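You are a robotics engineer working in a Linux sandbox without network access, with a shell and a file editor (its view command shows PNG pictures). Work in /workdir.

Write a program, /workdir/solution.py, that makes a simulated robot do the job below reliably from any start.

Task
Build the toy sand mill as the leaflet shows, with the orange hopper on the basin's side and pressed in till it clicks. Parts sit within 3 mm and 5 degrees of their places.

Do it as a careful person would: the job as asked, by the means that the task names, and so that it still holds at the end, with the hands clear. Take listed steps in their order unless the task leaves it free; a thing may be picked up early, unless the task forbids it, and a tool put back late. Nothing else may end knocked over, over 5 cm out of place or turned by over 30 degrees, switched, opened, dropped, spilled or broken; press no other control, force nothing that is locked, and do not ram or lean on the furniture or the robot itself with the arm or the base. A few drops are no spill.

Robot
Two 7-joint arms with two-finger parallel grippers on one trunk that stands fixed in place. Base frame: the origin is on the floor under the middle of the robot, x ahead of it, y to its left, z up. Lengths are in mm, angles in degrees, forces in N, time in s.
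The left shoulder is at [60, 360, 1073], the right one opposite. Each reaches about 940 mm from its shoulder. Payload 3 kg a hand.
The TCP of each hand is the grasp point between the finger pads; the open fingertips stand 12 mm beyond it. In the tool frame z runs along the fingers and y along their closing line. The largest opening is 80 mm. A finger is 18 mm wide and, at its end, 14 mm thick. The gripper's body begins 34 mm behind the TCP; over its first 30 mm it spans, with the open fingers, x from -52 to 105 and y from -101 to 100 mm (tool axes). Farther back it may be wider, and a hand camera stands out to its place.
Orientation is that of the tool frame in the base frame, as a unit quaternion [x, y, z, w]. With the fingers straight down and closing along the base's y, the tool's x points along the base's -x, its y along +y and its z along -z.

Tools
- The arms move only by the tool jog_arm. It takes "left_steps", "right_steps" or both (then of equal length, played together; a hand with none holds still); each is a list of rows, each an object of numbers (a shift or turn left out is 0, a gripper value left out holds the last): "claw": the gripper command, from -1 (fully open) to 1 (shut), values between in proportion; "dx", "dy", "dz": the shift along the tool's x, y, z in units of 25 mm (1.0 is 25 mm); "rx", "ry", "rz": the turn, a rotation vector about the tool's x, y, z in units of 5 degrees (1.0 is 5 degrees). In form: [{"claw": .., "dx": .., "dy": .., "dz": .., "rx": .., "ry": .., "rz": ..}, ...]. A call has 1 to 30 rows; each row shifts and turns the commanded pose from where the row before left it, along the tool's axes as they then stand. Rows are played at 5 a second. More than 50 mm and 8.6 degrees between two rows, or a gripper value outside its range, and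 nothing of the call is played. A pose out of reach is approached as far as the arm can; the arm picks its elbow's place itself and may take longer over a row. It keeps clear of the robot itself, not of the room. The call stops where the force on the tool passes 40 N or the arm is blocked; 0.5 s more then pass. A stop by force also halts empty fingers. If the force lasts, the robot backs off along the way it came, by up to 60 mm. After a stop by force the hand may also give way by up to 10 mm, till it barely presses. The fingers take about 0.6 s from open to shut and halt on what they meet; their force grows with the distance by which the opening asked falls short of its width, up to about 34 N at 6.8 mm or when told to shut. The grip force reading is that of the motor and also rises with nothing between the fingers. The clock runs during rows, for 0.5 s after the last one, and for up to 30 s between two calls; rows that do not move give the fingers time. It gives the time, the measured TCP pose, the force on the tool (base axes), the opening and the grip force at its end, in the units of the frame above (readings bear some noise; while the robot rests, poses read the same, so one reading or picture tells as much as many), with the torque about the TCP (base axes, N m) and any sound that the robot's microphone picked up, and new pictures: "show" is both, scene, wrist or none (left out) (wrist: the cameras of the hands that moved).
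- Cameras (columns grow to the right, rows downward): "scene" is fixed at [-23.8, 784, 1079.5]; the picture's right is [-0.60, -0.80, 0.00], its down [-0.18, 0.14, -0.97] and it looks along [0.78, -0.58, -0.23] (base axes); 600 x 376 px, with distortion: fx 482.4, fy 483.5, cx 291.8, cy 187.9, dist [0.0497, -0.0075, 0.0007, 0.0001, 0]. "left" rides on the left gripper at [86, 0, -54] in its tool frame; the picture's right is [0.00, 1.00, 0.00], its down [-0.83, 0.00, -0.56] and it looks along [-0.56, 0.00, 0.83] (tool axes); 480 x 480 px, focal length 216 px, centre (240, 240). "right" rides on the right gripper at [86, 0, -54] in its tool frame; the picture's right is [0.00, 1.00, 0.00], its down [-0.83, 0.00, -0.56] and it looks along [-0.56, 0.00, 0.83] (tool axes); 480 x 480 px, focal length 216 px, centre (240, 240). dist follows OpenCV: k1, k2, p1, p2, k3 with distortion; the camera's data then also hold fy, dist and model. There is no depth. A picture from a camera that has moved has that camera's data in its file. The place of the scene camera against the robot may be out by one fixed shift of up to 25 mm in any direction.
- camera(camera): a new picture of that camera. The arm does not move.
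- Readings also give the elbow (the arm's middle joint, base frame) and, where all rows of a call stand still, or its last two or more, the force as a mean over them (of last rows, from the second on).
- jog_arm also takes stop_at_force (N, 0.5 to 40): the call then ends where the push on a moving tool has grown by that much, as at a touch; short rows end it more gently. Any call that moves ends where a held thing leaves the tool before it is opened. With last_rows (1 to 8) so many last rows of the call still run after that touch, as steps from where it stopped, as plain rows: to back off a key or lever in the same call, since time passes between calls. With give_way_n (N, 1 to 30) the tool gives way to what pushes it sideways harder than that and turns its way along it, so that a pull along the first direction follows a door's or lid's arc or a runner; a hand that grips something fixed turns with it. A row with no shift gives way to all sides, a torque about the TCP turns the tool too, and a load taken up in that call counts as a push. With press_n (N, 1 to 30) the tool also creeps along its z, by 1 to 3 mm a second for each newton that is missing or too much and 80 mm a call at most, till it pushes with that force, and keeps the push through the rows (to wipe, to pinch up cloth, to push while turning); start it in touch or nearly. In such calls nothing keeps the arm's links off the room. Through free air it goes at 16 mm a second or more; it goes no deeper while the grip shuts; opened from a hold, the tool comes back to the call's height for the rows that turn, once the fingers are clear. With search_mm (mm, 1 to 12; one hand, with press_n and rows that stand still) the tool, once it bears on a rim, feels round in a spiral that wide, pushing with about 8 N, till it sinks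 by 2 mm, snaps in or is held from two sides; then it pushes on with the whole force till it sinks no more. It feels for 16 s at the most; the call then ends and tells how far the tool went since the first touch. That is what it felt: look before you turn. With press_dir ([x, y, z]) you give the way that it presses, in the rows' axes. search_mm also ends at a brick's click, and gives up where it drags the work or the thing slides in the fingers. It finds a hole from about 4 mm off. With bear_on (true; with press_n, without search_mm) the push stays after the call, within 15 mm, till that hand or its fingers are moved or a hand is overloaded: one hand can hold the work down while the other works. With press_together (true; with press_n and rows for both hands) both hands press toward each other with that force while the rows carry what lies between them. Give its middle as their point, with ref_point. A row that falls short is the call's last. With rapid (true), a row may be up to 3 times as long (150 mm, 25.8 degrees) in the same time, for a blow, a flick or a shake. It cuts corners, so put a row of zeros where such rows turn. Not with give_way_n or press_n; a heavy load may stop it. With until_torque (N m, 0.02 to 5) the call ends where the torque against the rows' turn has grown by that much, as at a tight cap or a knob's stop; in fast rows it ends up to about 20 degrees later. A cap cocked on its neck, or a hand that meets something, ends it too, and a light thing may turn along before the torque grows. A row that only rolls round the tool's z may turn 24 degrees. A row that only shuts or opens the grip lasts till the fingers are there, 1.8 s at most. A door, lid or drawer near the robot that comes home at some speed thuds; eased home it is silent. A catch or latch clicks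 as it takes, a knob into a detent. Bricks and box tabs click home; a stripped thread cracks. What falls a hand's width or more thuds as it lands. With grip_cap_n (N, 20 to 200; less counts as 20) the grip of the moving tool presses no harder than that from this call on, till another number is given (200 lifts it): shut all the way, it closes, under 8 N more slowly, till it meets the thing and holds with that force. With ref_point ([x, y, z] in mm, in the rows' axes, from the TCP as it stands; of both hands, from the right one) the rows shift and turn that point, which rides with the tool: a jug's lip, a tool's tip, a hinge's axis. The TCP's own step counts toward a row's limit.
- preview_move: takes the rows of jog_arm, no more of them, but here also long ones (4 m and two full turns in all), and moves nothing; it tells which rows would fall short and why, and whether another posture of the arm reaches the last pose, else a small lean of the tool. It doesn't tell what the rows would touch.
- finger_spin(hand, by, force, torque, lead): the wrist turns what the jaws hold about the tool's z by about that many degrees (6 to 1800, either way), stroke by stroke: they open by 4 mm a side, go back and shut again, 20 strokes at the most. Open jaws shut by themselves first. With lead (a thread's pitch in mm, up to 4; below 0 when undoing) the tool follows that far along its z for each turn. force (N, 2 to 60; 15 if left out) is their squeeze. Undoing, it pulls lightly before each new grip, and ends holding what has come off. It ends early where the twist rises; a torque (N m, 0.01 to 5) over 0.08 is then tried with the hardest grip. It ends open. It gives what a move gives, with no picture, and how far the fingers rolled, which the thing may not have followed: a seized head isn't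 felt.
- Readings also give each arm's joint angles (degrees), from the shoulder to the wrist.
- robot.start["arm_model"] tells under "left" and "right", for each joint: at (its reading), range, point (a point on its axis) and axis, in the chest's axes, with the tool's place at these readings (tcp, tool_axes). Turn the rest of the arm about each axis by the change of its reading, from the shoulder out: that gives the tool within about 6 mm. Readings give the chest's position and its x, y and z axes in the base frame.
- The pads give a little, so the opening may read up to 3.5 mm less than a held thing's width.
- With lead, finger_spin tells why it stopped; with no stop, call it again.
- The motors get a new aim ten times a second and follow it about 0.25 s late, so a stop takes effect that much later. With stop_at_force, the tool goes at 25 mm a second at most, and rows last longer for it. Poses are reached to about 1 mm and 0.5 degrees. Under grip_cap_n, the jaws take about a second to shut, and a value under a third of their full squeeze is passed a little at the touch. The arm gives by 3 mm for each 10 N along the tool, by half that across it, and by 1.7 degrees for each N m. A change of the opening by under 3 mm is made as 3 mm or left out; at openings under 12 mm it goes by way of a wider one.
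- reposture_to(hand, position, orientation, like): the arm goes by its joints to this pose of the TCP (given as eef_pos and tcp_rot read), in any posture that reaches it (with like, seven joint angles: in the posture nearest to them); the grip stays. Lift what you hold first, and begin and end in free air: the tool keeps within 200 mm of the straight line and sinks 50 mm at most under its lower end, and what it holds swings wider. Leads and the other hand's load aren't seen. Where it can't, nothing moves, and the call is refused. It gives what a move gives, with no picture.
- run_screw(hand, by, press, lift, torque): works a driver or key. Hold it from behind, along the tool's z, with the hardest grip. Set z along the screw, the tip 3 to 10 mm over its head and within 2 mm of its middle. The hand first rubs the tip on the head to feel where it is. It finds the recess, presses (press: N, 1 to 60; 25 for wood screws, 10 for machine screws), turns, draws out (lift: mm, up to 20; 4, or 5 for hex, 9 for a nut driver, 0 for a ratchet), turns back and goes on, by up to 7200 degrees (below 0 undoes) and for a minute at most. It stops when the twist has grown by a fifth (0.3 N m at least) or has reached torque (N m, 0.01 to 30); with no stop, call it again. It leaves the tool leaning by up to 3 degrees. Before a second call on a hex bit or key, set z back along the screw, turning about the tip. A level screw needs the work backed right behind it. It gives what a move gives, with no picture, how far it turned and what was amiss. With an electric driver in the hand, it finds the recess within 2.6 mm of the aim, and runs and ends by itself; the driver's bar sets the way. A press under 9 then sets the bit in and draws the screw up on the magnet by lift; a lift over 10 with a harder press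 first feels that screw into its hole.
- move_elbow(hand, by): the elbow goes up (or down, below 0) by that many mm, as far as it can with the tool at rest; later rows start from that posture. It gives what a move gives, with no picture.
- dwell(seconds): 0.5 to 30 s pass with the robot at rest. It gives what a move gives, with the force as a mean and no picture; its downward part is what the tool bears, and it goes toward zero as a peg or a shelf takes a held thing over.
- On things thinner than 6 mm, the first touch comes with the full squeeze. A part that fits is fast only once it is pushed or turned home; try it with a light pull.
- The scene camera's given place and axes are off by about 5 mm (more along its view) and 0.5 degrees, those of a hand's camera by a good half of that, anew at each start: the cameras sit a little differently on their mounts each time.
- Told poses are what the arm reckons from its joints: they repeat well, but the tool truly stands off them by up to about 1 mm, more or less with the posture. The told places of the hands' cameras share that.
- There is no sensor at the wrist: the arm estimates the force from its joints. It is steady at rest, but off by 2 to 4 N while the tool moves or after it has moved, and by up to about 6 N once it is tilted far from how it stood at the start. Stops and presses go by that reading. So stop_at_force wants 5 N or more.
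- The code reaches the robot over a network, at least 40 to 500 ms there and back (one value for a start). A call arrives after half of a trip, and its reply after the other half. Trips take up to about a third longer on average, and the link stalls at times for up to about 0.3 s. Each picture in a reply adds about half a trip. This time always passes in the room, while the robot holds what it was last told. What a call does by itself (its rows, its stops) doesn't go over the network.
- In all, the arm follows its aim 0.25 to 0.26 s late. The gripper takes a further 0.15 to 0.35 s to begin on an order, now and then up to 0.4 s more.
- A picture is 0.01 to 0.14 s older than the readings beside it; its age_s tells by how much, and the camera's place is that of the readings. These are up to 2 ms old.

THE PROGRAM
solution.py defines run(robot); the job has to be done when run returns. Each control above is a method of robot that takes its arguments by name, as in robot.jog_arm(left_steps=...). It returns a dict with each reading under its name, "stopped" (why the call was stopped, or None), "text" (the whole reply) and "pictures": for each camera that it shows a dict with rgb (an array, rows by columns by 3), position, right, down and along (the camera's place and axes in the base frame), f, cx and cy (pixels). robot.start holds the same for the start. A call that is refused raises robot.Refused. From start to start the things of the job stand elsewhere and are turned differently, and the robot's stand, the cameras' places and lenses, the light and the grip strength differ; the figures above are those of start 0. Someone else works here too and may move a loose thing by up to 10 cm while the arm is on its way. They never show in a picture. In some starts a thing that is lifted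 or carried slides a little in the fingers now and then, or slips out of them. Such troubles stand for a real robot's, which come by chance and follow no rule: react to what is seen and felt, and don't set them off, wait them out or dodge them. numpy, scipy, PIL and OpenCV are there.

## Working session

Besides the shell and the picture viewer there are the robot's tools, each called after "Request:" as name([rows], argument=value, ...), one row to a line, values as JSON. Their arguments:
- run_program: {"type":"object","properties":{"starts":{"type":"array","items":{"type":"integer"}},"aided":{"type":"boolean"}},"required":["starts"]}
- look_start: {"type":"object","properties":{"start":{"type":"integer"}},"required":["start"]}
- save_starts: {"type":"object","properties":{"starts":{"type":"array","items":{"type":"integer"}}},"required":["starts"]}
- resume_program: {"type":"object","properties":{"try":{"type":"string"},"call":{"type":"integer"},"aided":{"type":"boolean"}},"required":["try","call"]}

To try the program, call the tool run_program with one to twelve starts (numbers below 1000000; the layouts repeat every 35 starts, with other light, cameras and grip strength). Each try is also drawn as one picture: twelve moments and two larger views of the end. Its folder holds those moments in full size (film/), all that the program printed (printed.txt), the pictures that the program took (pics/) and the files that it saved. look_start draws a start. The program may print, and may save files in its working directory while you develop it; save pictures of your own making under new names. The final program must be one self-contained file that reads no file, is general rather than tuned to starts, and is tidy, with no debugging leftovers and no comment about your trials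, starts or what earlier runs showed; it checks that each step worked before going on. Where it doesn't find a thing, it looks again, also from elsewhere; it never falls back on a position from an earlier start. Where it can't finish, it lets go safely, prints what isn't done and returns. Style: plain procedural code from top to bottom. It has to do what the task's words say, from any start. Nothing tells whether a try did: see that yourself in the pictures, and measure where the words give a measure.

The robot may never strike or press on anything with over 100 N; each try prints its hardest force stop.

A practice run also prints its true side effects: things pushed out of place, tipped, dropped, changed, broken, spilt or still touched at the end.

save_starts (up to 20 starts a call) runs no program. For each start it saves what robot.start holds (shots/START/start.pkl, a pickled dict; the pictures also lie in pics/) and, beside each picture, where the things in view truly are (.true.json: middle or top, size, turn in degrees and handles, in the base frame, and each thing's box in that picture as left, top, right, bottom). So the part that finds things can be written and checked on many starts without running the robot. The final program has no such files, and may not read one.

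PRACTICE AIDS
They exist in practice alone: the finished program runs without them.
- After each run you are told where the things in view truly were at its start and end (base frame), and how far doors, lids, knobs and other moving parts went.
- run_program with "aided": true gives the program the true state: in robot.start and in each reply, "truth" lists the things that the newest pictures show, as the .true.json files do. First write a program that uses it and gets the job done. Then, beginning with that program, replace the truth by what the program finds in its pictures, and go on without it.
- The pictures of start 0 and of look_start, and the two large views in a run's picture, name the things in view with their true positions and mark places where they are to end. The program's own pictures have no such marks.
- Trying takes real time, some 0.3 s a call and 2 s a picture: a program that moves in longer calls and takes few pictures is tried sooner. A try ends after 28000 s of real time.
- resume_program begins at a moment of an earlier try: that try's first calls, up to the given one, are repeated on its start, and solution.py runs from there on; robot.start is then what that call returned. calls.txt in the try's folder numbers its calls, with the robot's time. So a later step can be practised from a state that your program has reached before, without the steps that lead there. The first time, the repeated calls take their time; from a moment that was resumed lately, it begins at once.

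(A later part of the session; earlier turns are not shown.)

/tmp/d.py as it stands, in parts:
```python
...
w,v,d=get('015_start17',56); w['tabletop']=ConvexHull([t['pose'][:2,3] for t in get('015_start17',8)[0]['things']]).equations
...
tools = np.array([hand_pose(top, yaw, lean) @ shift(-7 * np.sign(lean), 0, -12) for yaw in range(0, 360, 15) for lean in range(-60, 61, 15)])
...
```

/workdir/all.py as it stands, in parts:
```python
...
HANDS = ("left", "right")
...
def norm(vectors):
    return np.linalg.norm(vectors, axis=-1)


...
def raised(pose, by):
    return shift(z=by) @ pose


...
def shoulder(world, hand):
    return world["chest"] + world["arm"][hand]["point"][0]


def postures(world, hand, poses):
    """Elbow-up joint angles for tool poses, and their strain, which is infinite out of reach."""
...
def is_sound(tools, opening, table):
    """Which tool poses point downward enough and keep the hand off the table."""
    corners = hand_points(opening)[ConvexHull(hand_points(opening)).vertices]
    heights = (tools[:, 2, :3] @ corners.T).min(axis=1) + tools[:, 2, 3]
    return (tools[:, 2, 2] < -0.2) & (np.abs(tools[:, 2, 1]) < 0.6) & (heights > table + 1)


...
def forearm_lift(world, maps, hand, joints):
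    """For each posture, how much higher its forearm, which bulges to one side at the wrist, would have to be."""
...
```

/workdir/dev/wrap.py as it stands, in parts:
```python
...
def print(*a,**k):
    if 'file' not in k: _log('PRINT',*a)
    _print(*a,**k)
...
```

```bash
cd /workdir && cat src/20_vision.py src/30_find.py
```

```text
# ---------------------------------------------------------------- pictures

# Points on the black pad's outline, y counted from the pad's face, each with its outward direction.
PAD_MARKS = np.array([(9, y, 8.95, 0, 0, 1) for y in (2.5, 4.5, 6.5)]
                     + [(9, 9.2, z, 0, 1, 0) for z in (-2, 1, 4, 6)]
                     + [(x, 8.47, -5.6, 0, 1, 0) for x in (6, 2, -2, -6)]
                     + [(-9, y, -5.45, 0, 0, -1) for y in (2.5, 4.5, 6.5)])
FINGER_OUTLINE = [box(-10, 10, -2, 15, -7, 11),
                  np.vstack([box(-10, 10, 7, 17, -6, -5), box(-12, 12, 16, 34, -32, -30)]),
                  box(-14, 14, 8, 50, -40, -24)]


def nominal_mount(hand):
    """The camera's pose in the tool frame, as the robot reckons it."""
    return shift(86, -SIDE[hand], -54) @ turn("y", -34.2) @ turn("z", 90)


def ramp(values, middle, half):
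    return np.clip(0.5 + (values - middle) / (2 * half), 0, 1)


def colour_maps(rgb):
    """For each of the colours, how surely each pixel has it, from 0 to 255."""
    hue, saturation, value = cv2.split(cv2.cvtColor(rgb, cv2.COLOR_RGB2HSV))
    chroma = saturation * value
    maps = []
    for low, high, least in HUES.values():
        off = np.abs((hue - (low + high) / 2 + 180) % 360 - 180)
        maps.append((1 - ramp(off, (high - low) / 2, 2)) * ramp(chroma / (value + 6), least, 0.1))
    plain = 1 - np.max(maps, axis=0)
    level = float(np.percentile(value[:300], 65))
    dark = 1 - ramp(value, 0.38 * level, 0.1 * level)
    ground = np.where((plain > 0.5) & (dark < 0.5), value, level).clip(0, 255).astype(np.uint8)
    ground = cv2.resize(cv2.medianBlur(ground[::6, ::6].copy(), 27), value.shape[::-1])
    bright = ramp(value / (ground + 1.0), 1.12, 0.07) * (1 - ramp(saturation, 0.17, 0.05))
    maps += [dark * (1 - ramp(chroma, 20, 6)), plain * (1 - dark), bright]
    return (np.array(maps) * 255).astype(np.uint8)


def project(view, points):
    seen = carry(inverse(view["camera"]), points)
    return seen[..., :2] / np.maximum(seen[..., 2:], 1) * view["f"] + view["centre"]


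def sample(image, pixels):
    if not len(pixels):
        return np.zeros(pixels.shape[:-1] + image.shape[2:])
    grid = pixels.astype(np.float32).reshape(len(pixels), -1, 2).clip(-9, 9999)
    values = cv2.remap(image, grid, None, cv2.INTER_LINEAR, borderMode=cv2.BORDER_REPLICATE)
    return values.reshape(pixels.shape[:-1] + image.shape[2:])


def mount_view(view, mount):
    """Places a view's camera and masks what its own hand covers."""
    view["camera"] = view["tool"] @ mount
    free = np.zeros(view["rgb"].shape[:2], np.uint8)
    free[3:int(project(view, carry(view["tool"], [0, 0, -24]))[1]), 3:-3] = 255
    for side, corners in itertools.product((1, -1), FINGER_OUTLINE):
        pixels = project(view, carry(view["tool"], (corners + [0, view["width"] / 2, 0]) * [1, side, 1]))
        cv2.fillConvexPoly(free, cv2.convexHull(pixels.round().astype(np.int32)), 0)
    view["free"] = free


def make_view(world, hand, picture):
    told = shift(*picture["position"])
    told[:3, :3] = Rotation.from_matrix(np.c_[picture["right"], picture["down"], picture["along"]]).as_matrix()
    rgb = cv2.GaussianBlur((picture["rgb"] / world["cast"][hand]).astype(np.float32), (0, 0), 0.7)
    view = {"hand": hand, "tool": told @ inverse(nominal_mount(hand)), "width": world["reading"][hand + "_width"],
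            "rgb": rgb, "maps": colour_maps(rgb), "f": picture["f"],
            "centre": np.array([picture["cx"], picture["cy"]]) - 0.5}
    mount_view(view, world["mount"][hand])
    return view


def look(world, hand):
    view = make_view(world, hand, world["robot"].camera(camera=hand)["pictures"][hand])
    if world["held"]:
        world["held"]["pose"] = view["tool"] @ world["held"]["in_hand"]
    return view


def colour_cast(picture):
    """A camera's colour cast, from the white gripper body at the picture's foot."""
    body = np.median(picture["rgb"][-50:].reshape(-1, 3), axis=0) * [1.02, 1, 0.97]
    return body / body.mean()


# ---------------------------------------------------------------- fitting shapes to pictures

def first_hit(thing, eye, points):
    """Where the rays from the eye through the points enter a thing: 1 at the point, infinite for a miss."""
    form, back = shape(thing["kind"]), inverse(thing["pose"])
    eye = carry(back, eye)
    rays = carry(back, points) - eye
    hit = np.full(len(rays), np.inf)
    to_middle = form["middle"] - eye
    near = to_middle @ to_middle - (unit(rays) @ to_middle) ** 2 < form["radius"] ** 2
    if near.any():
        normals = form["planes"][:, :3]
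        rate = rays[near] @ normals.T + 1e-9
        cross = -(normals @ eye + form["planes"][:, 3] + 0.2) / rate
        enter = np.maximum.reduceat(np.where(rate < 0, cross, 0), form["first"], axis=1)
        leave = np.minimum.reduceat(np.where(rate > 0, cross, np.inf), form["first"], axis=1)
        hit[near] = np.where(enter < leave, enter, np.inf).min(axis=1)
    return hit


def in_sight(world, view, thing, points):
    """Which of a thing's points are in the picture and hidden by nothing."""
    seen = sample(view["free"], project(view, points)) > 250
    for other in [thing, *others_than(world, thing)]:
        if seen.any():
            seen[seen] = first_hit(other, view["camera"][:3, 3], points[seen]) > 0.995
    return seen


def others_than(world, *things):
    return [other for other in world["things"]
            if not other["lost"] and all(other is not thing for thing in things)]


def visible_edges(world, view, thing):
    """A thing's edge points in sight: place, pixel, outward normal, colour, and whether on its outline."""
    form, pose, eye = shape(thing["kind"]), thing["pose"], view["camera"][:3, 3]
    to_eye = unit(carry(inverse(pose), eye) - form["edge"])
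    a, b = np.sum(to_eye * form["face_a"], axis=1), np.sum(to_eye * form["face_b"], axis=1)
    pennant = form["edge_colour"] == COLOURS.index("pink")
    grazed = (a > 0.12 * pennant) != (b > 0.12 * pennant)
    chosen = np.flatnonzero(grazed | (form["sharp"] & (a > 0.12) & (b > 0.12)))
    chosen = chosen[in_sight(world, view, thing, carry(pose, form["edge"][chosen]))]
    edge = form["edge"][chosen]
    pixels = project(view, carry(pose, edge))
    normals = unit(project(view, carry(pose, edge + 0.2 * form["along"][chosen])) - pixels)[:, ::-1] * [1, -1]
    outward = project(view, carry(pose, edge + 0.2 * (form["face_a"] + form["face_b"])[chosen])) - pixels
    normals *= np.where(np.sum(outward * normals, axis=1) < 0, -1, 1)[:, None]
    misses = [np.isinf(first_hit(thing, eye, carry(view["camera"], np.c_[
        (pixels + aside * normals - view["centre"]) / view["f"], np.ones(len(pixels))]))) for aside in (2, 3, -3)]
    outer = grazed[chosen] & (misses[0] | pennant[chosen])
    keep = outer | ~(misses[1] | misses[2])
    return carry(pose, edge[keep]), pixels[keep], normals[keep], form["edge_colour"][chosen[keep]], outer[keep]


def cross_sections(pixels, normals, reach):
    return pixels[:, None] + np.arange(-reach - 2, reach + 2.1, 0.5)[:, None] * normals[:, None]


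def strongest_steps(view, sections, normals, gate, reach):
    """The offset in pixels of the best step in colour along each section, and a weight for it."""
    aside = 0.7 * (normals[:, ::-1] * [1, -1])[:, None]
    profile = (sample(view["rgb"], sections - aside) + sample(view["rgb"], sections + aside)) / 2
    slope = norm(profile[:, 5:-3] - profile[:, 3:-5])
    peak = np.zeros(slope.shape, bool)
    peak[:, 1:-1] = (slope[:, 1:-1] >= slope[:, :-2]) & (slope[:, 1:-1] > slope[:, 2:])
    offsets = np.arange(-reach, reach + 0.1, 0.5)
    best = np.argmax(np.sqrt(slope) * gate * peak * np.exp(-0.5 * (offsets / reach) ** 2), axis=1)
    rows, best = np.arange(len(best)), best.clip(1, len(offsets) - 2)
    before, at, after = slope[rows, best - 1], slope[rows, best], slope[rows, best + 1]
    fine = np.clip(0.25 * (after - before) / np.maximum(2 * at - before - after, 1e-6), -0.5, 0.5)
    return offsets[best] + fine, ramp(at * gate[rows, best] * peak[rows, best], 8, 5)


def match_edges(world, view, thing, reach):
    """Pairs a thing's edge points with the picture's edges up to reach pixels away."""
    points, pixels, normals, colours, outer = visible_edges(world, view, thing)
    sections = cross_sections(pixels, normals, reach)
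    share = np.zeros(sections.shape[:2])
    for colour in np.unique(colours):
        share[colours == colour] = sample(view["maps"][colour], sections[colours == colour]) / 255
    inside, outside = share[:, :-8], share[:, 8:]
    gate = np.where((outer & (colours != WHITE))[:, None], inside * (1.05 - outside), np.maximum(inside, outside))
    gate = gate * (sample(view["free"], sections[:, 4:-4]) > 250)
    offsets, weights = strongest_steps(view, sections, normals, gate, reach)
    return {"points": points, "normals": normals, "offsets": offsets, "weights": weights, "outer": outer}


def match_pads(view, reach):
    marks = np.vstack([(PAD_MARKS + [0, view["width"] / 2, 0, 0, 0, 0]) * [1, side, 1, 1, side, 1]
                       for side in (1, -1)])
    points = carry(view["tool"], marks[:, :3])
    pixels = project(view, points)
    normals = unit(project(view, carry(view["tool"], marks[:, :3] + 0.2 * marks[:, 3:])) - pixels)
    along = np.where(marks[:, 4:5] == 0, [0, 1, 0], np.where(marks[:, :1] == 9, [0, 0, 1], [1, 0, 0]))
    tangents = unit(project(view, carry(view["tool"], marks[:, :3] + 0.2 * along)) - pixels)
    normals = unit(normals - tangents * np.sum(normals * tangents, axis=1)[:, None])
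    sections = cross_sections(pixels, normals, reach)
    light = sample(view["rgb"], sections).mean(axis=2) + 10
    gate = ramp(light[:, 8:] / light[:, :-8], 1.6, 0.4) * (1 - ramp(light[:, :-8], 100, 25))
    offsets, weights = strongest_steps(view, sections, normals, gate, reach)
    return {"points": points, "normals": normals, "offsets": offsets, "weights": weights}


def sensitivity(view, match, frame):
    """How many pixels each matched point moves along its normal for a twist of it in the given frame."""
    seen = carry(inverse(view["camera"]), match["points"])
    depthwise = -np.sum(match["normals"] * seen[:, :2], axis=1) / seen[:, 2]
    slope = np.c_[match["normals"], depthwise] * view["f"] / seen[:, 2:] @ view["camera"][:3, :3].T @ frame[:3, :3]
    return np.c_[slope, np.cross(carry(inverse(frame), match["points"]), slope)]


def improved(twists, slack, terms, reach):
    """One robust least-squares step for twists that are each expected to stay within their slack.

    A term is a match with the rows of the twists that it depends on and its sensitivity to them.
    """
    normal = np.diag(1 / slack.ravel() ** 2)
    pull = -normal @ twists.ravel()
    for match, rows, slopes in terms:
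        columns = (6 * np.array(rows)[:, None] + np.arange(6)).ravel()
        weighted = slopes.T * match["weights"] / (1 + (3 * match["offsets"] / reach) ** 2)
        normal[np.ix_(columns, columns)] += weighted @ slopes
        pull[columns] += weighted @ match["offsets"]
    return twists + np.linalg.solve(normal, pull).reshape(twists.shape)


def slack_of(x, y, z, about_x, about_y, about_z):
    return np.array([x, y, z, *np.radians([about_x, about_y, about_z])])


ON_TABLE = slack_of(10, 10, 0.3, 0.05, 0.05, 15)
LYING = slack_of(10, 10, 1.5, 4, 4, 15)
ANYHOW = slack_of(10, 10, 10, 15, 15, 15)


def fit(world, things, views, slack, reaches=(6, 4, 3, 2, 2), frame=None):
    """Moves things, as one body, onto their edges in the views."""
    frame = shift(*middle_of(things[0])) if frame is None else frame
    before = [inverse(frame) @ thing["pose"] for thing in things]
    motion = np.zeros(6)
    for reach in reaches:
        matches = [(view, match_edges(world, view, thing, reach)) for view in views for thing in things]
        terms = [(match, [0], sensitivity(view, match, frame @ shift(*motion[:3]))) for view, match in matches]
        motion = improved(motion, slack, terms, reach)
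        for thing, pose in zip(things, before):
            thing["pose"] = frame @ twist(motion) @ pose


def calibrate(world, views, reaches):
    """Fits the cameras' mounts to the finger pads and to the parts found so far, and the table's height."""
    things = [thing for thing in others_than(world) if thing["kind"] not in ("leaflet", "ball")]
    slack = np.array([slack_of(3, 3, 3, 0.25, 0.25, 0.25)] * 2 + [slack_of(0.01, 0.01, 15, 1e-4, 1e-4, 1e-4)]
                     + [slack_of(0.35, 0.35, 0.35, 0.06, 0.06, 0.06)] * len(views)
                     + [slack_of(10, 10, 0.1, 0.05, 0.05, 10)] * len(things))
    twists = np.zeros(slack.shape)
    table, frames = world["table"], [shift(*thing["pose"][:3, 3]) for thing in things]
    before = [inverse(frame) @ grounded(thing["kind"], thing["pose"], table)
              for frame, thing in zip(frames, things)]
    for k, hand in enumerate(HANDS):
        error = inverse(nominal_mount(hand)) @ world["mount"][hand]
        twists[k] = *error[:3, 3], *rotvec(error)
    for reach in reaches:
        terms = []
        for v, view in enumerate(views, 3):
            k = HANDS.index(view["hand"])
            mount_view(view, world["mount"][view["hand"]])
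            match = match_pads(view, reach)
            terms.append((match, [k], -sensitivity(view, match, view["camera"])))
            view["camera"] = view["tool"] @ twist(twists[v]) @ world["mount"][view["hand"]]
            for t, (thing, frame) in enumerate(zip(things, frames), 3 + len(views)):
                if gap(frame, view["camera"])[0] < 520:
                    match = match_edges(world, view, thing, reach)
                    own = sensitivity(view, match, frame)
                    slopes = np.c_[-sensitivity(view, match, view["camera"]), own,
                                   -sensitivity(view, match, view["tool"]), own]
                    terms.append((match, [k, 2, v, t], slopes))
        twists = improved(twists, slack, terms, reach)
        world["mount"] = {hand: nominal_mount(hand) @ twist(twists[k]) for k, hand in enumerate(HANDS)}
        for motion, thing, frame, pose in zip(twists[3 + len(views):], things, frames, before):
            thing["pose"] = raised(frame @ twist(motion) @ pose, twists[2, 2])
            world["table"] = table + twists[2, 2]
    for view in views:
        mount_view(view, world["mount"][view["hand"]])


def colour_share(world, view, thing):
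    """The pixels of a thing's skin that show its colour, those in sight, and those that face the camera."""
    form, pose = shape(thing["kind"]), thing["pose"]
    to_eye = carry(inverse(pose), view["camera"][:3, 3]) - form["skin"]
    area = np.sum(unit(to_eye) * form["normal"], axis=1).clip(0) * (3 * view["f"] / norm(to_eye)) ** 2
    chosen = np.flatnonzero(area)
    chosen = chosen[in_sight(world, view, thing, carry(pose, form["skin"][chosen]))]
    columns, rows = project(view, carry(pose, form["skin"][chosen])).round().astype(int).T
    return np.array([area[chosen] @ view["maps"][form["skin_colour"][chosen], rows, columns] / 255,
                     area[chosen].sum(), area.sum()])


def likeness(world, things, views):
    """How well the views bear things out, from 0 to 1, by their colours and by their edges in all directions."""
    coloured, pixels, _ = sum(colour_share(world, view, thing) for view in views for thing in things)
    found, expected = np.zeros((2, 2)), np.eye(2)
    for view, thing in itertools.product(views, things):
        match = match_edges(world, view, thing, 3)
        counts = match["normals"].T * np.where(match["outer"], 1, 0.7 if thing["kind"] == "bridge" else 0.2)
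        found += counts * match["weights"] * (1 - ramp(np.abs(match["offsets"]), 1.3, 0.6)) @ match["normals"]
        expected += counts @ match["normals"]
    return np.trace(np.linalg.solve(expected, found)) / 2 * min(1.0, coloured / (0.7 * pixels + 1))


def best_fit(world, thing, views, guesses, slack, frame):
    """Fits a thing from one guess after another till one convinces, and keeps the best. Returns its likeness."""
    best = -1, None
    for guess in guesses:
        thing["pose"] = guess
        fit(world, [thing], views, slack, (12, 9, 7, 5, 4, 3, 3, 2), frame)
        best = max(best, (likeness(world, [thing], views), thing["pose"]), key=lambda trial: trial[0])
        if best[0] > 0.8:
            break
    thing["pose"] = best[1]
    return best[0]


# ---------------------------------------------------------------- finding things

CELL = 4
WORKSPACE = (280, -720, 1240, 900)
CONVINCING = 0.5


def evidence(views, colour, height, area):
    """A map of a level plane, indexed by x and y: how much the views agree that it has a colour there."""
    size = (int((area[3] - area[1]) / CELL), int((area[2] - area[0]) / CELL))
    plane = np.array([[0, CELL, area[0]], [CELL, 0, area[1]], [0, 0, height], [0, 0, 1]], float)
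    x, y = area[0] + CELL * np.arange(size[1])[:, None], area[1] + CELL * np.arange(size[0])
    votes, voters = np.zeros(size[::-1], np.float32), np.full(size[::-1], 0.3, np.float32)
    for view in views:
        lens = np.array([[view["f"], 0, view["centre"][0]], [0, view["f"], view["centre"][1]], [0, 0, 1]])
        to_pixels = lens @ (inverse(view["camera"]) @ plane)[:3]
        if "tinted" not in view:
            view["tinted"] = view["maps"][:BLACK].max(axis=0)
        own, tinted, free = (
            cv2.warpPerspective(image, to_pixels, size, flags=cv2.WARP_INVERSE_MAP | cv2.INTER_LINEAR)
            / np.float32(255) for image in (view["maps"][colour], view["tinted"], view["free"]))
        eye, along = view["camera"][:3, 3], view["camera"][:3, 2]
        ahead = (x - eye[0]) * along[0] + (y - eye[1]) * along[1] + (height - eye[2]) * along[2]
        free *= (ahead > 40) & (ahead < 750)
        votes += free * own
        voters += free * (1 - 0.7 * np.maximum(tinted - own, 0))
    return votes / voters


def probes(kind, rest):
    """Points that tell a resting thing from its surroundings: place, colour and weight."""
    form, random = shape(kind), np.random.default_rng(0)
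    points, normals = carry(rest, form["skin"]), form["normal"] @ rest[:3, :3].T
    colours = form["skin_colour"]
    if kind == "bridge":
        colours = np.where((normals[:, 2] > 0.5) & (points[:, 2] > 20), BRIGHT, WHITE)
    used = np.unique(colours[colours != WHITE])
    rows = []
    for colour in used:
        own = random.permutation(np.flatnonzero(colours == colour))
        around = points[own] + 9 * normals[own]
        if kind in ("bridge", "leaflet"):
            around = points[own] + 14 * unit(np.cross(normals[own], random.normal(size=(len(own), 3))))
        around = around[(KDTree(points[own]).query(around)[0] > 6) & (around[:, 2] > 0)]
        groups = [(points[own] - normals[own], 1.0), (around, -0.8)]
        if kind == "bridge" and rest[2, 2] > 0.9:
            holes = carry(rest, np.vstack([ring(5, 52, x, count=6) for x in (HOPPER_X, FLAG_X)]))
            solid = KDTree(holes).query(points[own])[0] > 9
            groups = [(points[own[solid]], 1.5), (around, -0.7), (holes, -0.7)]
        for group, weight in groups:
            group = group[:72 // len(used)]
            rows += [(point, colour, weight / len(group) / len(used)) for point in group]
    return rows


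def sweep(world, thing, rest, views, area, layers, count):
    """The best scores and poses for a thing resting somewhere in the area; layers keeps the evidence."""
    kind, table, marks = thing["kind"], world["table"], probes(thing["kind"], rest)
    points = np.array([point for point, _, _ in marks])
    border = 1 + int(norm(points[:, :2]).max() / CELL)
    maps = []
    for point, colour, weight in marks:
        key = (colour, CELL * round((table + point[2]) / CELL))
        if key not in layers:
            layers[key] = evidence(views, *key, area)
        maps.append(np.pad(layers[key] * np.float32(weight), border))
    rows, columns = np.array(maps[0].shape) - 2 * border
    is_round = kind in ("hopper", "strainer", "ball") and abs(rest[2, 2]) > 0.99
    yaws = [0] if is_round else range(-60, 61, 2) if kind == "leaflet" else range(0, 360, 10)
    scores = np.zeros((len(yaws), rows, columns), np.float32)
    for score, yaw in zip(scores, yaws):
        cells = border + np.round(carry(turn("z", yaw), points)[:, :2] / CELL).astype(int)
        for layer, (i, j) in zip(maps, cells):
            score += layer[i:i + rows, j:j + columns]
    best = []
    for _ in range(40):
        k, i, j = np.unravel_index(scores.argmax(), scores.shape)
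        if len(best) == count or scores[k, i, j] < 0.08:
            break
        pose = shift(area[0] + CELL * i, area[1] + CELL * j, table) @ turn("z", yaws[k]) @ rest
        if not overlaps(world, thing, pose):
            best.append((float(scores[k, i, j]), pose))
        alike = np.abs((np.array(yaws) - yaws[k] + 90) % 180 - 90) < 25
        scores[alike, max(i - 6, 0):i + 7, max(j - 6, 0):j + 7] = -1
    return [(score, pose) for score, pose in best if score > 0.5 * best[0][0]]


def nearest_views(views, thing, count=5):
    middle = middle_of(thing)
    return sorted(views, key=lambda view: norm(view["camera"][:3, 3] - middle)
                  + 1000 * (sample(view["free"], project(view, middle[None]))[0] < 250))[:count]


def body_of(world, thing):
    """A thing and all that moves with it."""
    return world["mill"] if thing["kind"] == "base" else [thing]


def put(world, thing, pose, lost=False):
    """Notes where a thing is, with all that is built on it."""
    for part in body_of(world, thing):
        part["pose"], part["lost"] = pose @ part["place"], lost


def overlaps(world, thing, pose):
    """Whether a thing would stand inside another one or behind the leaflet's face."""
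    points = carry(pose, shape(thing["kind"])["cloud"])
    for other in others_than(world, *body_of(world, thing)):
        local = carry(inverse(other["pose"]), points)
        if other["kind"] == "leaflet":
            local = carry(inverse(SHEET), local)
            if np.mean(local[:, 0] > np.where(np.abs(local[:, 1]) < 220, 0, 150)) > 0.15:
                return True
        elif norm(local).min() < 130 and np.mean(depth_in(shape(other["kind"])["pieces"], local) > -2) > 0.3:
            return True
    return False


def try_out(world, thing, views, candidates, slack):
    """Fits a thing from the most promising of some scored poses. Returns each one's merit, likeness and pose."""
    trials, body = [], body_of(world, thing)
    for score, pose in sorted(candidates, key=lambda candidate: -candidate[0])[:10]:
        centre = shift(*carry(pose, shape(thing["kind"])["middle"]))
        for yaw in (0, 180) if thing["kind"] in ("bridge", "base") or pose[2, 2] < 0.99 else (0,):
            put(world, thing, centre @ turn("z", yaw) @ inverse(centre) @ pose)
            near = nearest_views(views, thing)
            fit(world, body, near, slack, (12, 9, 7, 5, 4, 3, 2))
            if not overlaps(world, thing, thing["pose"]):
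                match = likeness(world, body, near)
                trials.append((match + 0.5 * score, match, thing["pose"]))
    return trials


def hunt(world, thing, views, area=WORKSPACE, fallen=False):
    """Searches the views for a thing. It is noted at its likeliest place, but stays lost unless that convinces."""
    kind, layers, trials = thing["kind"], {}, [(0.4, 0, thing["pose"])]
    rounds = [(rests(kind)[:1], 5, ON_TABLE)]
    if fallen and kind != "base":
        rounds = [(rests(kind), 3, LYING), (tumbles(kind), 1, ANYHOW)]
        due, _, place = STEPS[len(world["mill"]) - 1]
        seats = [raised(world["mill"][0]["pose"] @ place, height) for height in (0, 10) if kind == due]
        trials += try_out(world, thing, views, [(0.5, pose) for pose in [thing["pose"], *seats]], ANYHOW)
    for poses, count, slack in rounds:
        candidates = [found for pose in poses for found in sweep(world, thing, pose, views, area, layers, count)]
        if kind == "leaflet":
            trials += [(1 + score, 2 * score, pose) for score, pose in candidates]
        else:
            trials += try_out(world, thing, views, candidates, slack)
        if max(match for _, match, _ in trials) > 0.7:
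            break
    _, match, pose = max(trials, key=lambda trial: trial[0])
    put(world, thing, pose, lost=match < CONVINCING)
    return match


def guess_table(views):
    """The table's height to a few millimetres: that at which the views agree best on the mill's base."""
    def agreement(height):
        yellow = evidence(views, COLOURS.index("yellow"), height + PLATE_TOP, WORKSPACE)
        return (cv2.blur(yellow ** 4, (45, 45)) - 0.5 * cv2.blur(yellow, (45, 45))).max()
    top = min(view["camera"][2, 3] for view in views)
    return max(np.arange(top - 480, top - 200, 4), key=agreement)
```

```bash
cd /workdir && cat dev/wrap.py dev/mk.sh dev/ed.py dev/b.sh dev/rv.py; cat /tmp/d.py; ls runs | tail -30
```

```text
# ================= development wrapper (not part of the final program)
import pickle, copy, time, traceback, sys, inspect
_LOG=open('log.txt','w'); _D={'pics':[], 'world':None,'n':0,'truth':None}
def _log(*a): print(*a,file=_LOG,flush=True)
def _r(v,n=1): return np.round(np.array(v,float),n).tolist()
_NAMES={'yellow mill base':'base','blue side frame':'blue','green side frame':'green','red paddle wheel':'wheel','white bridge':'bridge','purple strainer':'strainer','pink flag':'flag','orange hopper':'hopper','tennis ball':'ball','sand mill leaflet':'leaflet'}
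def _true(th):
    c=[t for t in (_D['truth'] or []) if _NAMES.get(t['name'])==th['kind']]
    if not c: return ''
    t=min(c,key=lambda t:norm(np.array(t['centre'])-middle_of(th)))
    return f"| true {t['centre']} yaw {t['yaw']} tilt {t['tilt']} z {t['foot_top_z']}"
def _p(pose): return f"{_r(pose[:3,3])} yaw {bearing(pose[:3,0]):.1f} tilt {angle_between(pose[:3,2],UP):.1f}"
def _th(th): return f"{th['kind']} mid {_r(middle_of(th))} yaw {bearing(th['pose'][:3,0]):.1f} tilt {angle_between(th['pose'][:3,2],UP):.1f}"
def _snap(w): return {'things':copy.deepcopy(w['things']),'mount':dict(w['mount']),'table':w['table'],'held':[i for i,t in enumerate(w['things']) if t is w['held']],'mill':[i for m in w['mill'] for i,t in enumerate(w['things']) if t is m]}
_DROP=0.0; _KINDS=None; _SEED=0
def _drop(robot,w,k):
    key=[a for a in k if a.endswith('steps')][0]; rows=k[key]; th=w['held']
    rng=_D.setdefault('rng',np.random.default_rng(int(abs(robot.start['left_eef_pos'][0]*10))+_SEED))
    if not _DROP or th.get('dropped') or (_KINDS and th['kind'] not in _KINDS) or rng.random()>_DROP*len(rows): return robot.jog_arm(**k)
    th['dropped']=True; n=1+rng.integers(len(rows)); _D['n']+=2
    robot.jog_arm(**{key:rows[:n]}); robot.jog_arm(**{key:[{'claw':max(-1,1-(th['width']+22)/40)}]*4})
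    r=dict(robot.jog_arm(**{key:[{'claw':1}]*3})); r['stopped']='DROP'
    return r
class _Robot:
    def __init__(s,r): s.r=r; s.start=r.start; s.Refused=r.Refused
    def __getattr__(s,name):
        def call(**k):
            w=_D['world']
            if w is not None and _D['pics'] and 'after' not in _D['pics'][-1]: _D['pics'][-1]['after']=_snap(w)
            who='<'.join(f.function for f in inspect.stack(0)[2:4])
            try: r=_drop(s.r,w,k) if name=='jog_arm' and w and w['held'] and who.startswith('travel') else getattr(s.r,name)(**k)
            except s.Refused as e:
                _D['n']+=1; _log('REFUSED',name,e); raise
            _D['n']+=1
            if r.get('truth'): _D['truth']=r['truth']
            if name=='camera':
                h=k['camera']; p=dict(r['pictures'][h]); p['rgb']=cv2.imencode('.png',p['rgb'])[1]
                _D['pics'].append({'hand':h,'pic':p,'width':w['reading'].get(h+'_width'),'truth':r.get('truth'),'before':_snap(w),'who':who,'call':_D['n']})
                _log(f"{_D['n']} PIC {len(_D['pics'])-1} {h} {who}")
            else:
                h=k.get('hand') or ('left' if 'left_steps' in k else 'right')
                o={a:b for a,b in k.items() if a in('stop_at_force','press_n','search_mm','give_way_n','by')}
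                extra={a:b for a,b in r.items() if not a.startswith(('left','right','chest')) and a not in('text','truth','pictures','time_s','stopped','stops so far') and not a.startswith('hardest')}
                if any('leant' in a for a in extra): print(_D['n'],extra)
                _log(f"{_D['n']} {name[:5]} {h[0]} {who} {o or ''} t{r['time_s']} p{r[h+'_eef_pos']} F{r.get(h+'_mean force',r[h+'_ft_force'])} w{r[h+'_width']} g{r[h+'_finger_force']} q{_r(r[h+'_joint angles'],0)}",r['stopped'] or '',extra or '')
            return r
        return call
def _hook(name,after):
    f=globals()[name]
    def g(*a,**k):
        _D['world']=a[0]; _D['depth']=_D.get('depth',0)+1
        pre=copy.deepcopy(a[1][0]) if name=='fit' else None
        try: res=f(*a,**k)
        finally: _D['depth']-=1
        if _D['depth']==0: after(res,pre,*a,**k)
        return res
    globals()[name]=g
def _a_fit(res,pre,w,things,views,*a,**k):
    th=things[0]; d=inverse(pre['pose'])@th['pose']
    _log('     fit',inspect.stack(0)[2].function[:7],inspect.stack(0)[3].function[:7],len(things),_th(th),'moved',_r(middle_of(th)-middle_of(pre)),_r(np.degrees(rotvec(d))),'like',round(likeness(w,things,views),2),_true(th))
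_hook('fit',_a_fit)
_hook('hunt',lambda res,pre,w,th,*a,**k:_log('     hunt',_th(th),round(res,2),_true(th)))
_hook('calibrate',lambda res,pre,w,*a,**k:_log('     calibrate table',round(w['table'],1),[_r((inverse(nominal_mount(h))@w['mount'][h])[:3,3]) for h in HANDS]))
_hook('next_move',lambda m,pre,w,*a,**k:_log('PLAN drag',_th(m['thing']),m['hand'],_p(m['tool']),_r(m['way'][:2,3])) if not m['grip'] else _log('PLAN',_th(m['thing']),m['hand'],'width',m['grip']['width'],'lean',round(angle_between(m['grip']['pose'][:3,2],-UP)),'cost',round(m['cost'],1),'to',_p(m['to']),m['final']))
_hook('best_fit',lambda res,pre,w,th,*a,**k:_log('     best',_th(th),round(res,2),_true(th)))
_hook('review',lambda *a,**k:None)
_hook('measure_held',lambda res,pre,w,v:_log('     held',_th(w['held']),'in hand',_r(w['held']['in_hand'][:3,3]),'like',round(likeness(w,[w['held']],[v]),2),_true(w['held'])))
_print=print
def print(*a,**k):
    if 'file' not in k: _log('PRINT',*a)
    _print(*a,**k)
_run=run
def run(robot):
    t=time.process_time()
    try: _run(_Robot(robot))
    except Exception: _log(traceback.format_exc()); print(traceback.format_exc()[-600:])
    finally:
        s={k:v for k,v in robot.start.items()}
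        pickle.dump((s,_D['pics']),open('pics.pkl','wb')); _log('cpu',time.process_time()-t)
#!/bin/bash
# mk.sh [drop rate per row] [kinds] [seed]
cd /workdir; cat src/*.py dev/wrap.py | sed "s/^_DROP=0.0; _KINDS=None; _SEED=0/_DROP=${1:-0}; _KINDS=${2:-None}; _SEED=${3:-0}/" > solution.py; python3 -c "import solution"

def sub(p,*pairs):
    p='/workdir/src/'+[f for f in __import__('os').listdir('/workdir/src') if f.startswith(p)][0] if '/' not in p else p
    s=open(p).read()
    for a,b in zip(pairs[::2],pairs[1::2]):
        assert s.count(a)==1,(p,a,s.count(a))
        s=s.replace(a,b)
    open(p,'w').write(s)
def func(name,new):
    import glob
    p=[f for f in glob.glob('/workdir/src/*.py') if f'def {name}(' in open(f).read()][0]
    s=open(p).read(); a=s.index(f'def {name}('); b=s.find('\n\n\n',a); b=len(s.rstrip()) if b<0 else b
    open(p,'w').write(s[:a]+new.strip('\n')+s[b:] if new else s[:a]+s[b+3:])
#!/bin/bash
# usage: b.sh run regex before after [filter-regex] [nth]
n=$(grep -n "$2" runs/$1/log.txt | sed -n "${6:-1}p" | cut -d: -f1)
a=$((n-$3)); [ $a -lt 1 ] && a=1
sed -n "${a},$((n+$4))p" runs/$1/log.txt | grep -E "${5:-.}" | sed 's/ q\[[^]]*\]//; s/jog_a //; s/\.0,/,/g; s/\.0\]/]/g; s/the force on the tool changed.*tool got/FORCE/; s/, /,/g; s/.stop_at_force.: /sf/; s/-0,/0,/g; s/-0\]/0]/g' | cut -c1-240
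"""replay views of a run: rv.py RUN "[idx]" [kind] [before|after] """
import sys; sys.path.insert(0,'/workdir/dev')
from off import *
import copy
_C={}
def get(run,i,when='after'):
    if run not in _C: _C.clear(); _C[run]=pickle.load(open(f'/workdir/runs/{run}/pics.pkl','rb'))
    s,P=_C[run]; d=P[i]; sn=copy.deepcopy(d.get(when,d['before'])); h=d['hand']
    w={'things':sn['things'],'mount':sn['mount'],'table':sn['table'],'reading':{h+'_width':d['width']},'arm':s['arm_model'],'chest':np.array(s['chest position'],float),
       'cast':{k:colour_cast(s['pictures'][k]) for k in HANDS},'held':sn['things'][sn['held'][0]] if sn['held'] else None,'mill':[sn['things'][k] for k in sn['mill']]}
    w['setbacks']=0; w['doubts']=[]; w['mill']=w['mill'] or [t for t in w['things'] if t['kind']=='base']
    for t in w['things']:
        if 'place' not in t: t['place']=inverse(w['mill'][0]['pose'])@t['pose'] if any(t is m for m in w['mill']) else np.eye(4)
    p=dict(d['pic']); p['rgb']=cv2.imdecode(p['rgb'],1)
    return w,make_view(w,h,p),d
def crop(world,view,things,size=380,c=None,r=None,txt=''):
    if c is None:
        th=things[0]; c=project(view,middle_of(th)[None])[0]; r=min(240,shape(th['kind'])['radius']*view['f']/norm(view['camera'][:3,3]-middle_of(th))*1.3)
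    sc=size/(2*r); M=np.array([[sc,0,size/2-sc*c[0]],[0,sc,size/2-sc*c[1]]])
    im=cv2.warpAffine(view['rgb'].clip(0,255).astype(np.uint8)[:,:,::-1].copy(),M,(size,size),flags=cv2.INTER_CUBIC)
    for th in things:
        m=match_edges(world,view,th,3); px=project(view,m['points'])
        for p,o,w,f in zip(px,m['outer'],m['weights'],m['offsets']):
            good=w>0.5 and abs(f)<1.3
            cv2.circle(im,tuple(((M@[*p,1])*4).round().astype(int)),4,((0,255,0) if o else (255,255,0)) if good else (255,0,255),-1,shift=2)
    cv2.putText(im,txt,(5,18),0,0.55,(255,0,0),2)
    return im
if __name__=='__main__':
    run=sys.argv[1]; kind=sys.argv[3] if len(sys.argv)>3 else '-'; when=sys.argv[4] if len(sys.argv)>4 else 'after'
    ims=[]
    for i in eval(sys.argv[2]):
        w,v,d=get(run,i,when)
        if kind=='-': ims.append(crop(w,v,others_than(w),480,(240,240),240,f"{i} {d['who']}"))
        else:
            th=min([t for t in w['things'] if t['kind']==kind],key=lambda t:gap(t['pose'],v['tool'])[0])
            ims.append(crop(w,v,[th],txt=f"{i} {d['who'][:14]}"))
    montage(ims,min(4,len(ims)) if kind=='-' else min(5,len(ims)))
import sys; sys.path.insert(0,'/workdir/dev')
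from rv import *
w,v,d=get('015_start17',56); w['tabletop']=ConvexHull([t['pose'][:2,3] for t in get('015_start17',8)[0]['things']]).equations
L=w['things'][0]; print('leaflet',L['pose'][:3,3].round(),bearing(L['pose'][:3,0]))
b=[t for t in w['things'] if t['kind']=='bridge'][0]
maps=relief(w,others_than(w,b)); print('bridge picks',grip_costs(w,maps,'bridge',[b['pose']],rescue_grips).min(),grip_costs(w,relief(w,others_than(w,b,L)),'bridge',[b['pose']],rescue_grips).min(),grip_costs(w,relief(w,[L]),'bridge',[b['pose']],rescue_grips).min(),grip_costs(w,relief(w,[]),'bridge',[b['pose']],rescue_grips).min())
w['things']=[t for t in w['things'] if t['kind']!='bridge']
f=[t for t in w['things'] if t['kind']=='flag'][0]; p=turn('z',-96)@toppled('flag',90,-72); f['pose']=shift(*([880,9]-carry(p,shape('flag')['middle'])[:2]),w['table'])@p; f['lost']=False
print(carry(inverse(L['pose'])@f['pose'],[[0,0,0],[0,0,85],[25,0,73]]).round())
thing=f; form=shape('flag'); skin=carry(thing["pose"], form["skin"]); top = skin[np.argmax(skin[:, 2] - 0.2 * norm((skin - skin.mean(axis=0))[:, :2]))]
tools = np.array([hand_pose(top, yaw, lean) @ shift(-7 * np.sign(lean), 0, -12) for yaw in range(0, 360, 15) for lean in range(-60, 61, 15)])
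for things in (others_than(w,f),[L],others_than(w,f,L),[]):
    maps=relief(w,things); print([pose_costs(w,maps,h,tools,0).min() for h in HANDS])
008_start6
008_start7
008_start8
008_start9
009_start4
009_start7
010_start0
010_start1
010_start14
010_start2
011_start10
011_start11
011_start12
011_start3
011_start5
011_start6
011_start8
011_start9
012_start14
013_start12
013_start9
014_start12
014_start13
014_start15
014_start16
015_start12
015_start15
015_start17
015_start18
015_start19
```

```bash
cd /workdir && export OMP_NUM_THREADS=1 OPENBLAS_NUM_THREADS=1 && cat >> /tmp/d.py <<'E'
print('table',w['table'],top,[shoulder(w,h) for h in HANDS])
leans=np.array([lean for yaw in range(0, 360, 15) for lean in range(-60, 61, 15)])
for h in HANDS:
    wr=norm(tools[:,:3,3]-207*tools[:,:3,2]-shoulder(w,h))
    j,s=postures(w,h,tools); j2,s2=postures(w,h,raised(tools,70))
    snd=is_sound(tools,0,w['table'])
    for l in range(-60,61,15):
        m=leans==l; k=np.flatnonzero(m)[wr[m].argmin()]
        print(h,l,snd[m].sum(),wr[m].min().round(),np.isfinite(s[m]).sum(),np.isfinite(s2[m]).sum(),j[k].round(),j2[k].round(),forearm_lift(w,maps,h,j[k:k+1]).round())
print(w['arm']['left']['range'])
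E
python3 /tmp/d.py
```

```text
leaflet [864. -80. 727.] -14.0
bridge picks inf inf 0.6300773333840732 0.6300773333840732
[[ -4. 134.  13.]
 [  7.  50.  13.]
 [-18.  58.   5.]]
[np.float64(inf), np.float64(inf)]
[np.float64(inf), np.float64(inf)]
[np.float64(inf), np.float64(inf)]
[np.float64(inf), np.float64(inf)]
table 729.6856567456658 [890.11038395  27.29967215 749.34681055] [array([  59.8,  359.9, 1073. ]), array([  59.8, -360.1, 1073. ])]
left -60 24 740.0 0 4 [ 17.  90.   0.  42. -88.   1. -91.] [ 17.  79.   0.  42. -86.   1. -93.] [56.]
left -45 24 764.0 0 2 [  21.   88.    0.   42.  -21.   11. -155.] [  21.   74.    0.   52.  -23.   10. -153.] [-11.]
left -30 24 803.0 0 0 [  22.   91.    0.   42.   -5.   38. -170.] [  22.   80.    0.   42.   -6.   37. -169.] [7.]
left -15 24 852.0 0 0 [  22.   75.    0.   42.   -2.   53. -172.] [  22.   76.    0.   42.   -2.   57. -172.] [-191.]
left 0 24 901.0 0 0 [  22.   91.    0.   42.    0.   94. -128.] [  22.   91.    0.   42.    0.  113. -128.] [1.]
left 15 24 852.0 0 0 [22. 75.  0. 42. -2. 53.  8.] [22. 76.  0. 42. -2. 57.  8.] [-191.]
left 30 24 803.0 0 0 [22. 91.  0. 42. -5. 38. 10.] [22. 80.  0. 42. -6. 37. 11.] [7.]
left 45 0 764.0 0 4 [ 21.  88.   0.  42. -21.  12.  25.] [ 21.  74.   0.  52. -23.  10.  27.] [-11.]
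left 60 0 740.0 0 4 [ 17.  90.   0.  42. -88.   1.  89.] [ 17.  79.   0.  42. -86.   1.  87.] [56.]
right -60 24 760.0 0 0 [  28.   91.    0.   42.   41.    2. -222.] [ 29.  86.   0.  42.  55.   1. 125.] [6.]
right -45 24 784.0 0 0 [  25.   91.    0.   42.   12.   17. -194.] [  25.   83.    0.   42.   11.   17. -194.] [3.]
right -30 24 824.0 0 0 [  25.   82.    0.   42.    4.   33. -188.] [  25.   91.    0.   42.    3.   47. -187.] [-103.]
right -15 24 874.0 0 0 [  25.   91.    0.   42.    1.   66. -186.] [  25.   91.    0.   42.    1.   71. -186.] [1.]
right 0 24 922.0 0 0 [ 25.  91.   0.  42.  -0. 171.  25.] [ 25.  87.   0.  42.  -0. 111.  25.] [1.]
right 15 24 874.0 0 0 [25. 91.  0. 42.  1. 66. -6.] [25. 91.  0. 42.  1. 71. -6.] [1.]
right 30 24 824.0 0 0 [25. 82.  0. 42.  4. 33. -8.] [25. 91.  0. 42.  3. 47. -7.] [-102.]
right 45 0 784.0 0 0 [ 25.  91.   0.  42.  12.  17. -14.] [ 25.  83.   0.  42.  11.  17. -14.] [3.]
right 60 0 760.0 0 0 [ 28.  91.   0.  42.  41.   2. -42.] [ 29.  86.   0.  42.  55.   1. -55.] [6.]
[[-164.0, 164.0], [-99.0, 99.0], [-164.0, 164.0], [6.0, 174.0], [-164.0, 164.0], [-33.0, 179.0], [-209.0, 119.0]]
```

```bash
cd /workdir && bash dev/mk.sh 0 && cp -r src /tmp/src_016
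```

```text
(no output)
```

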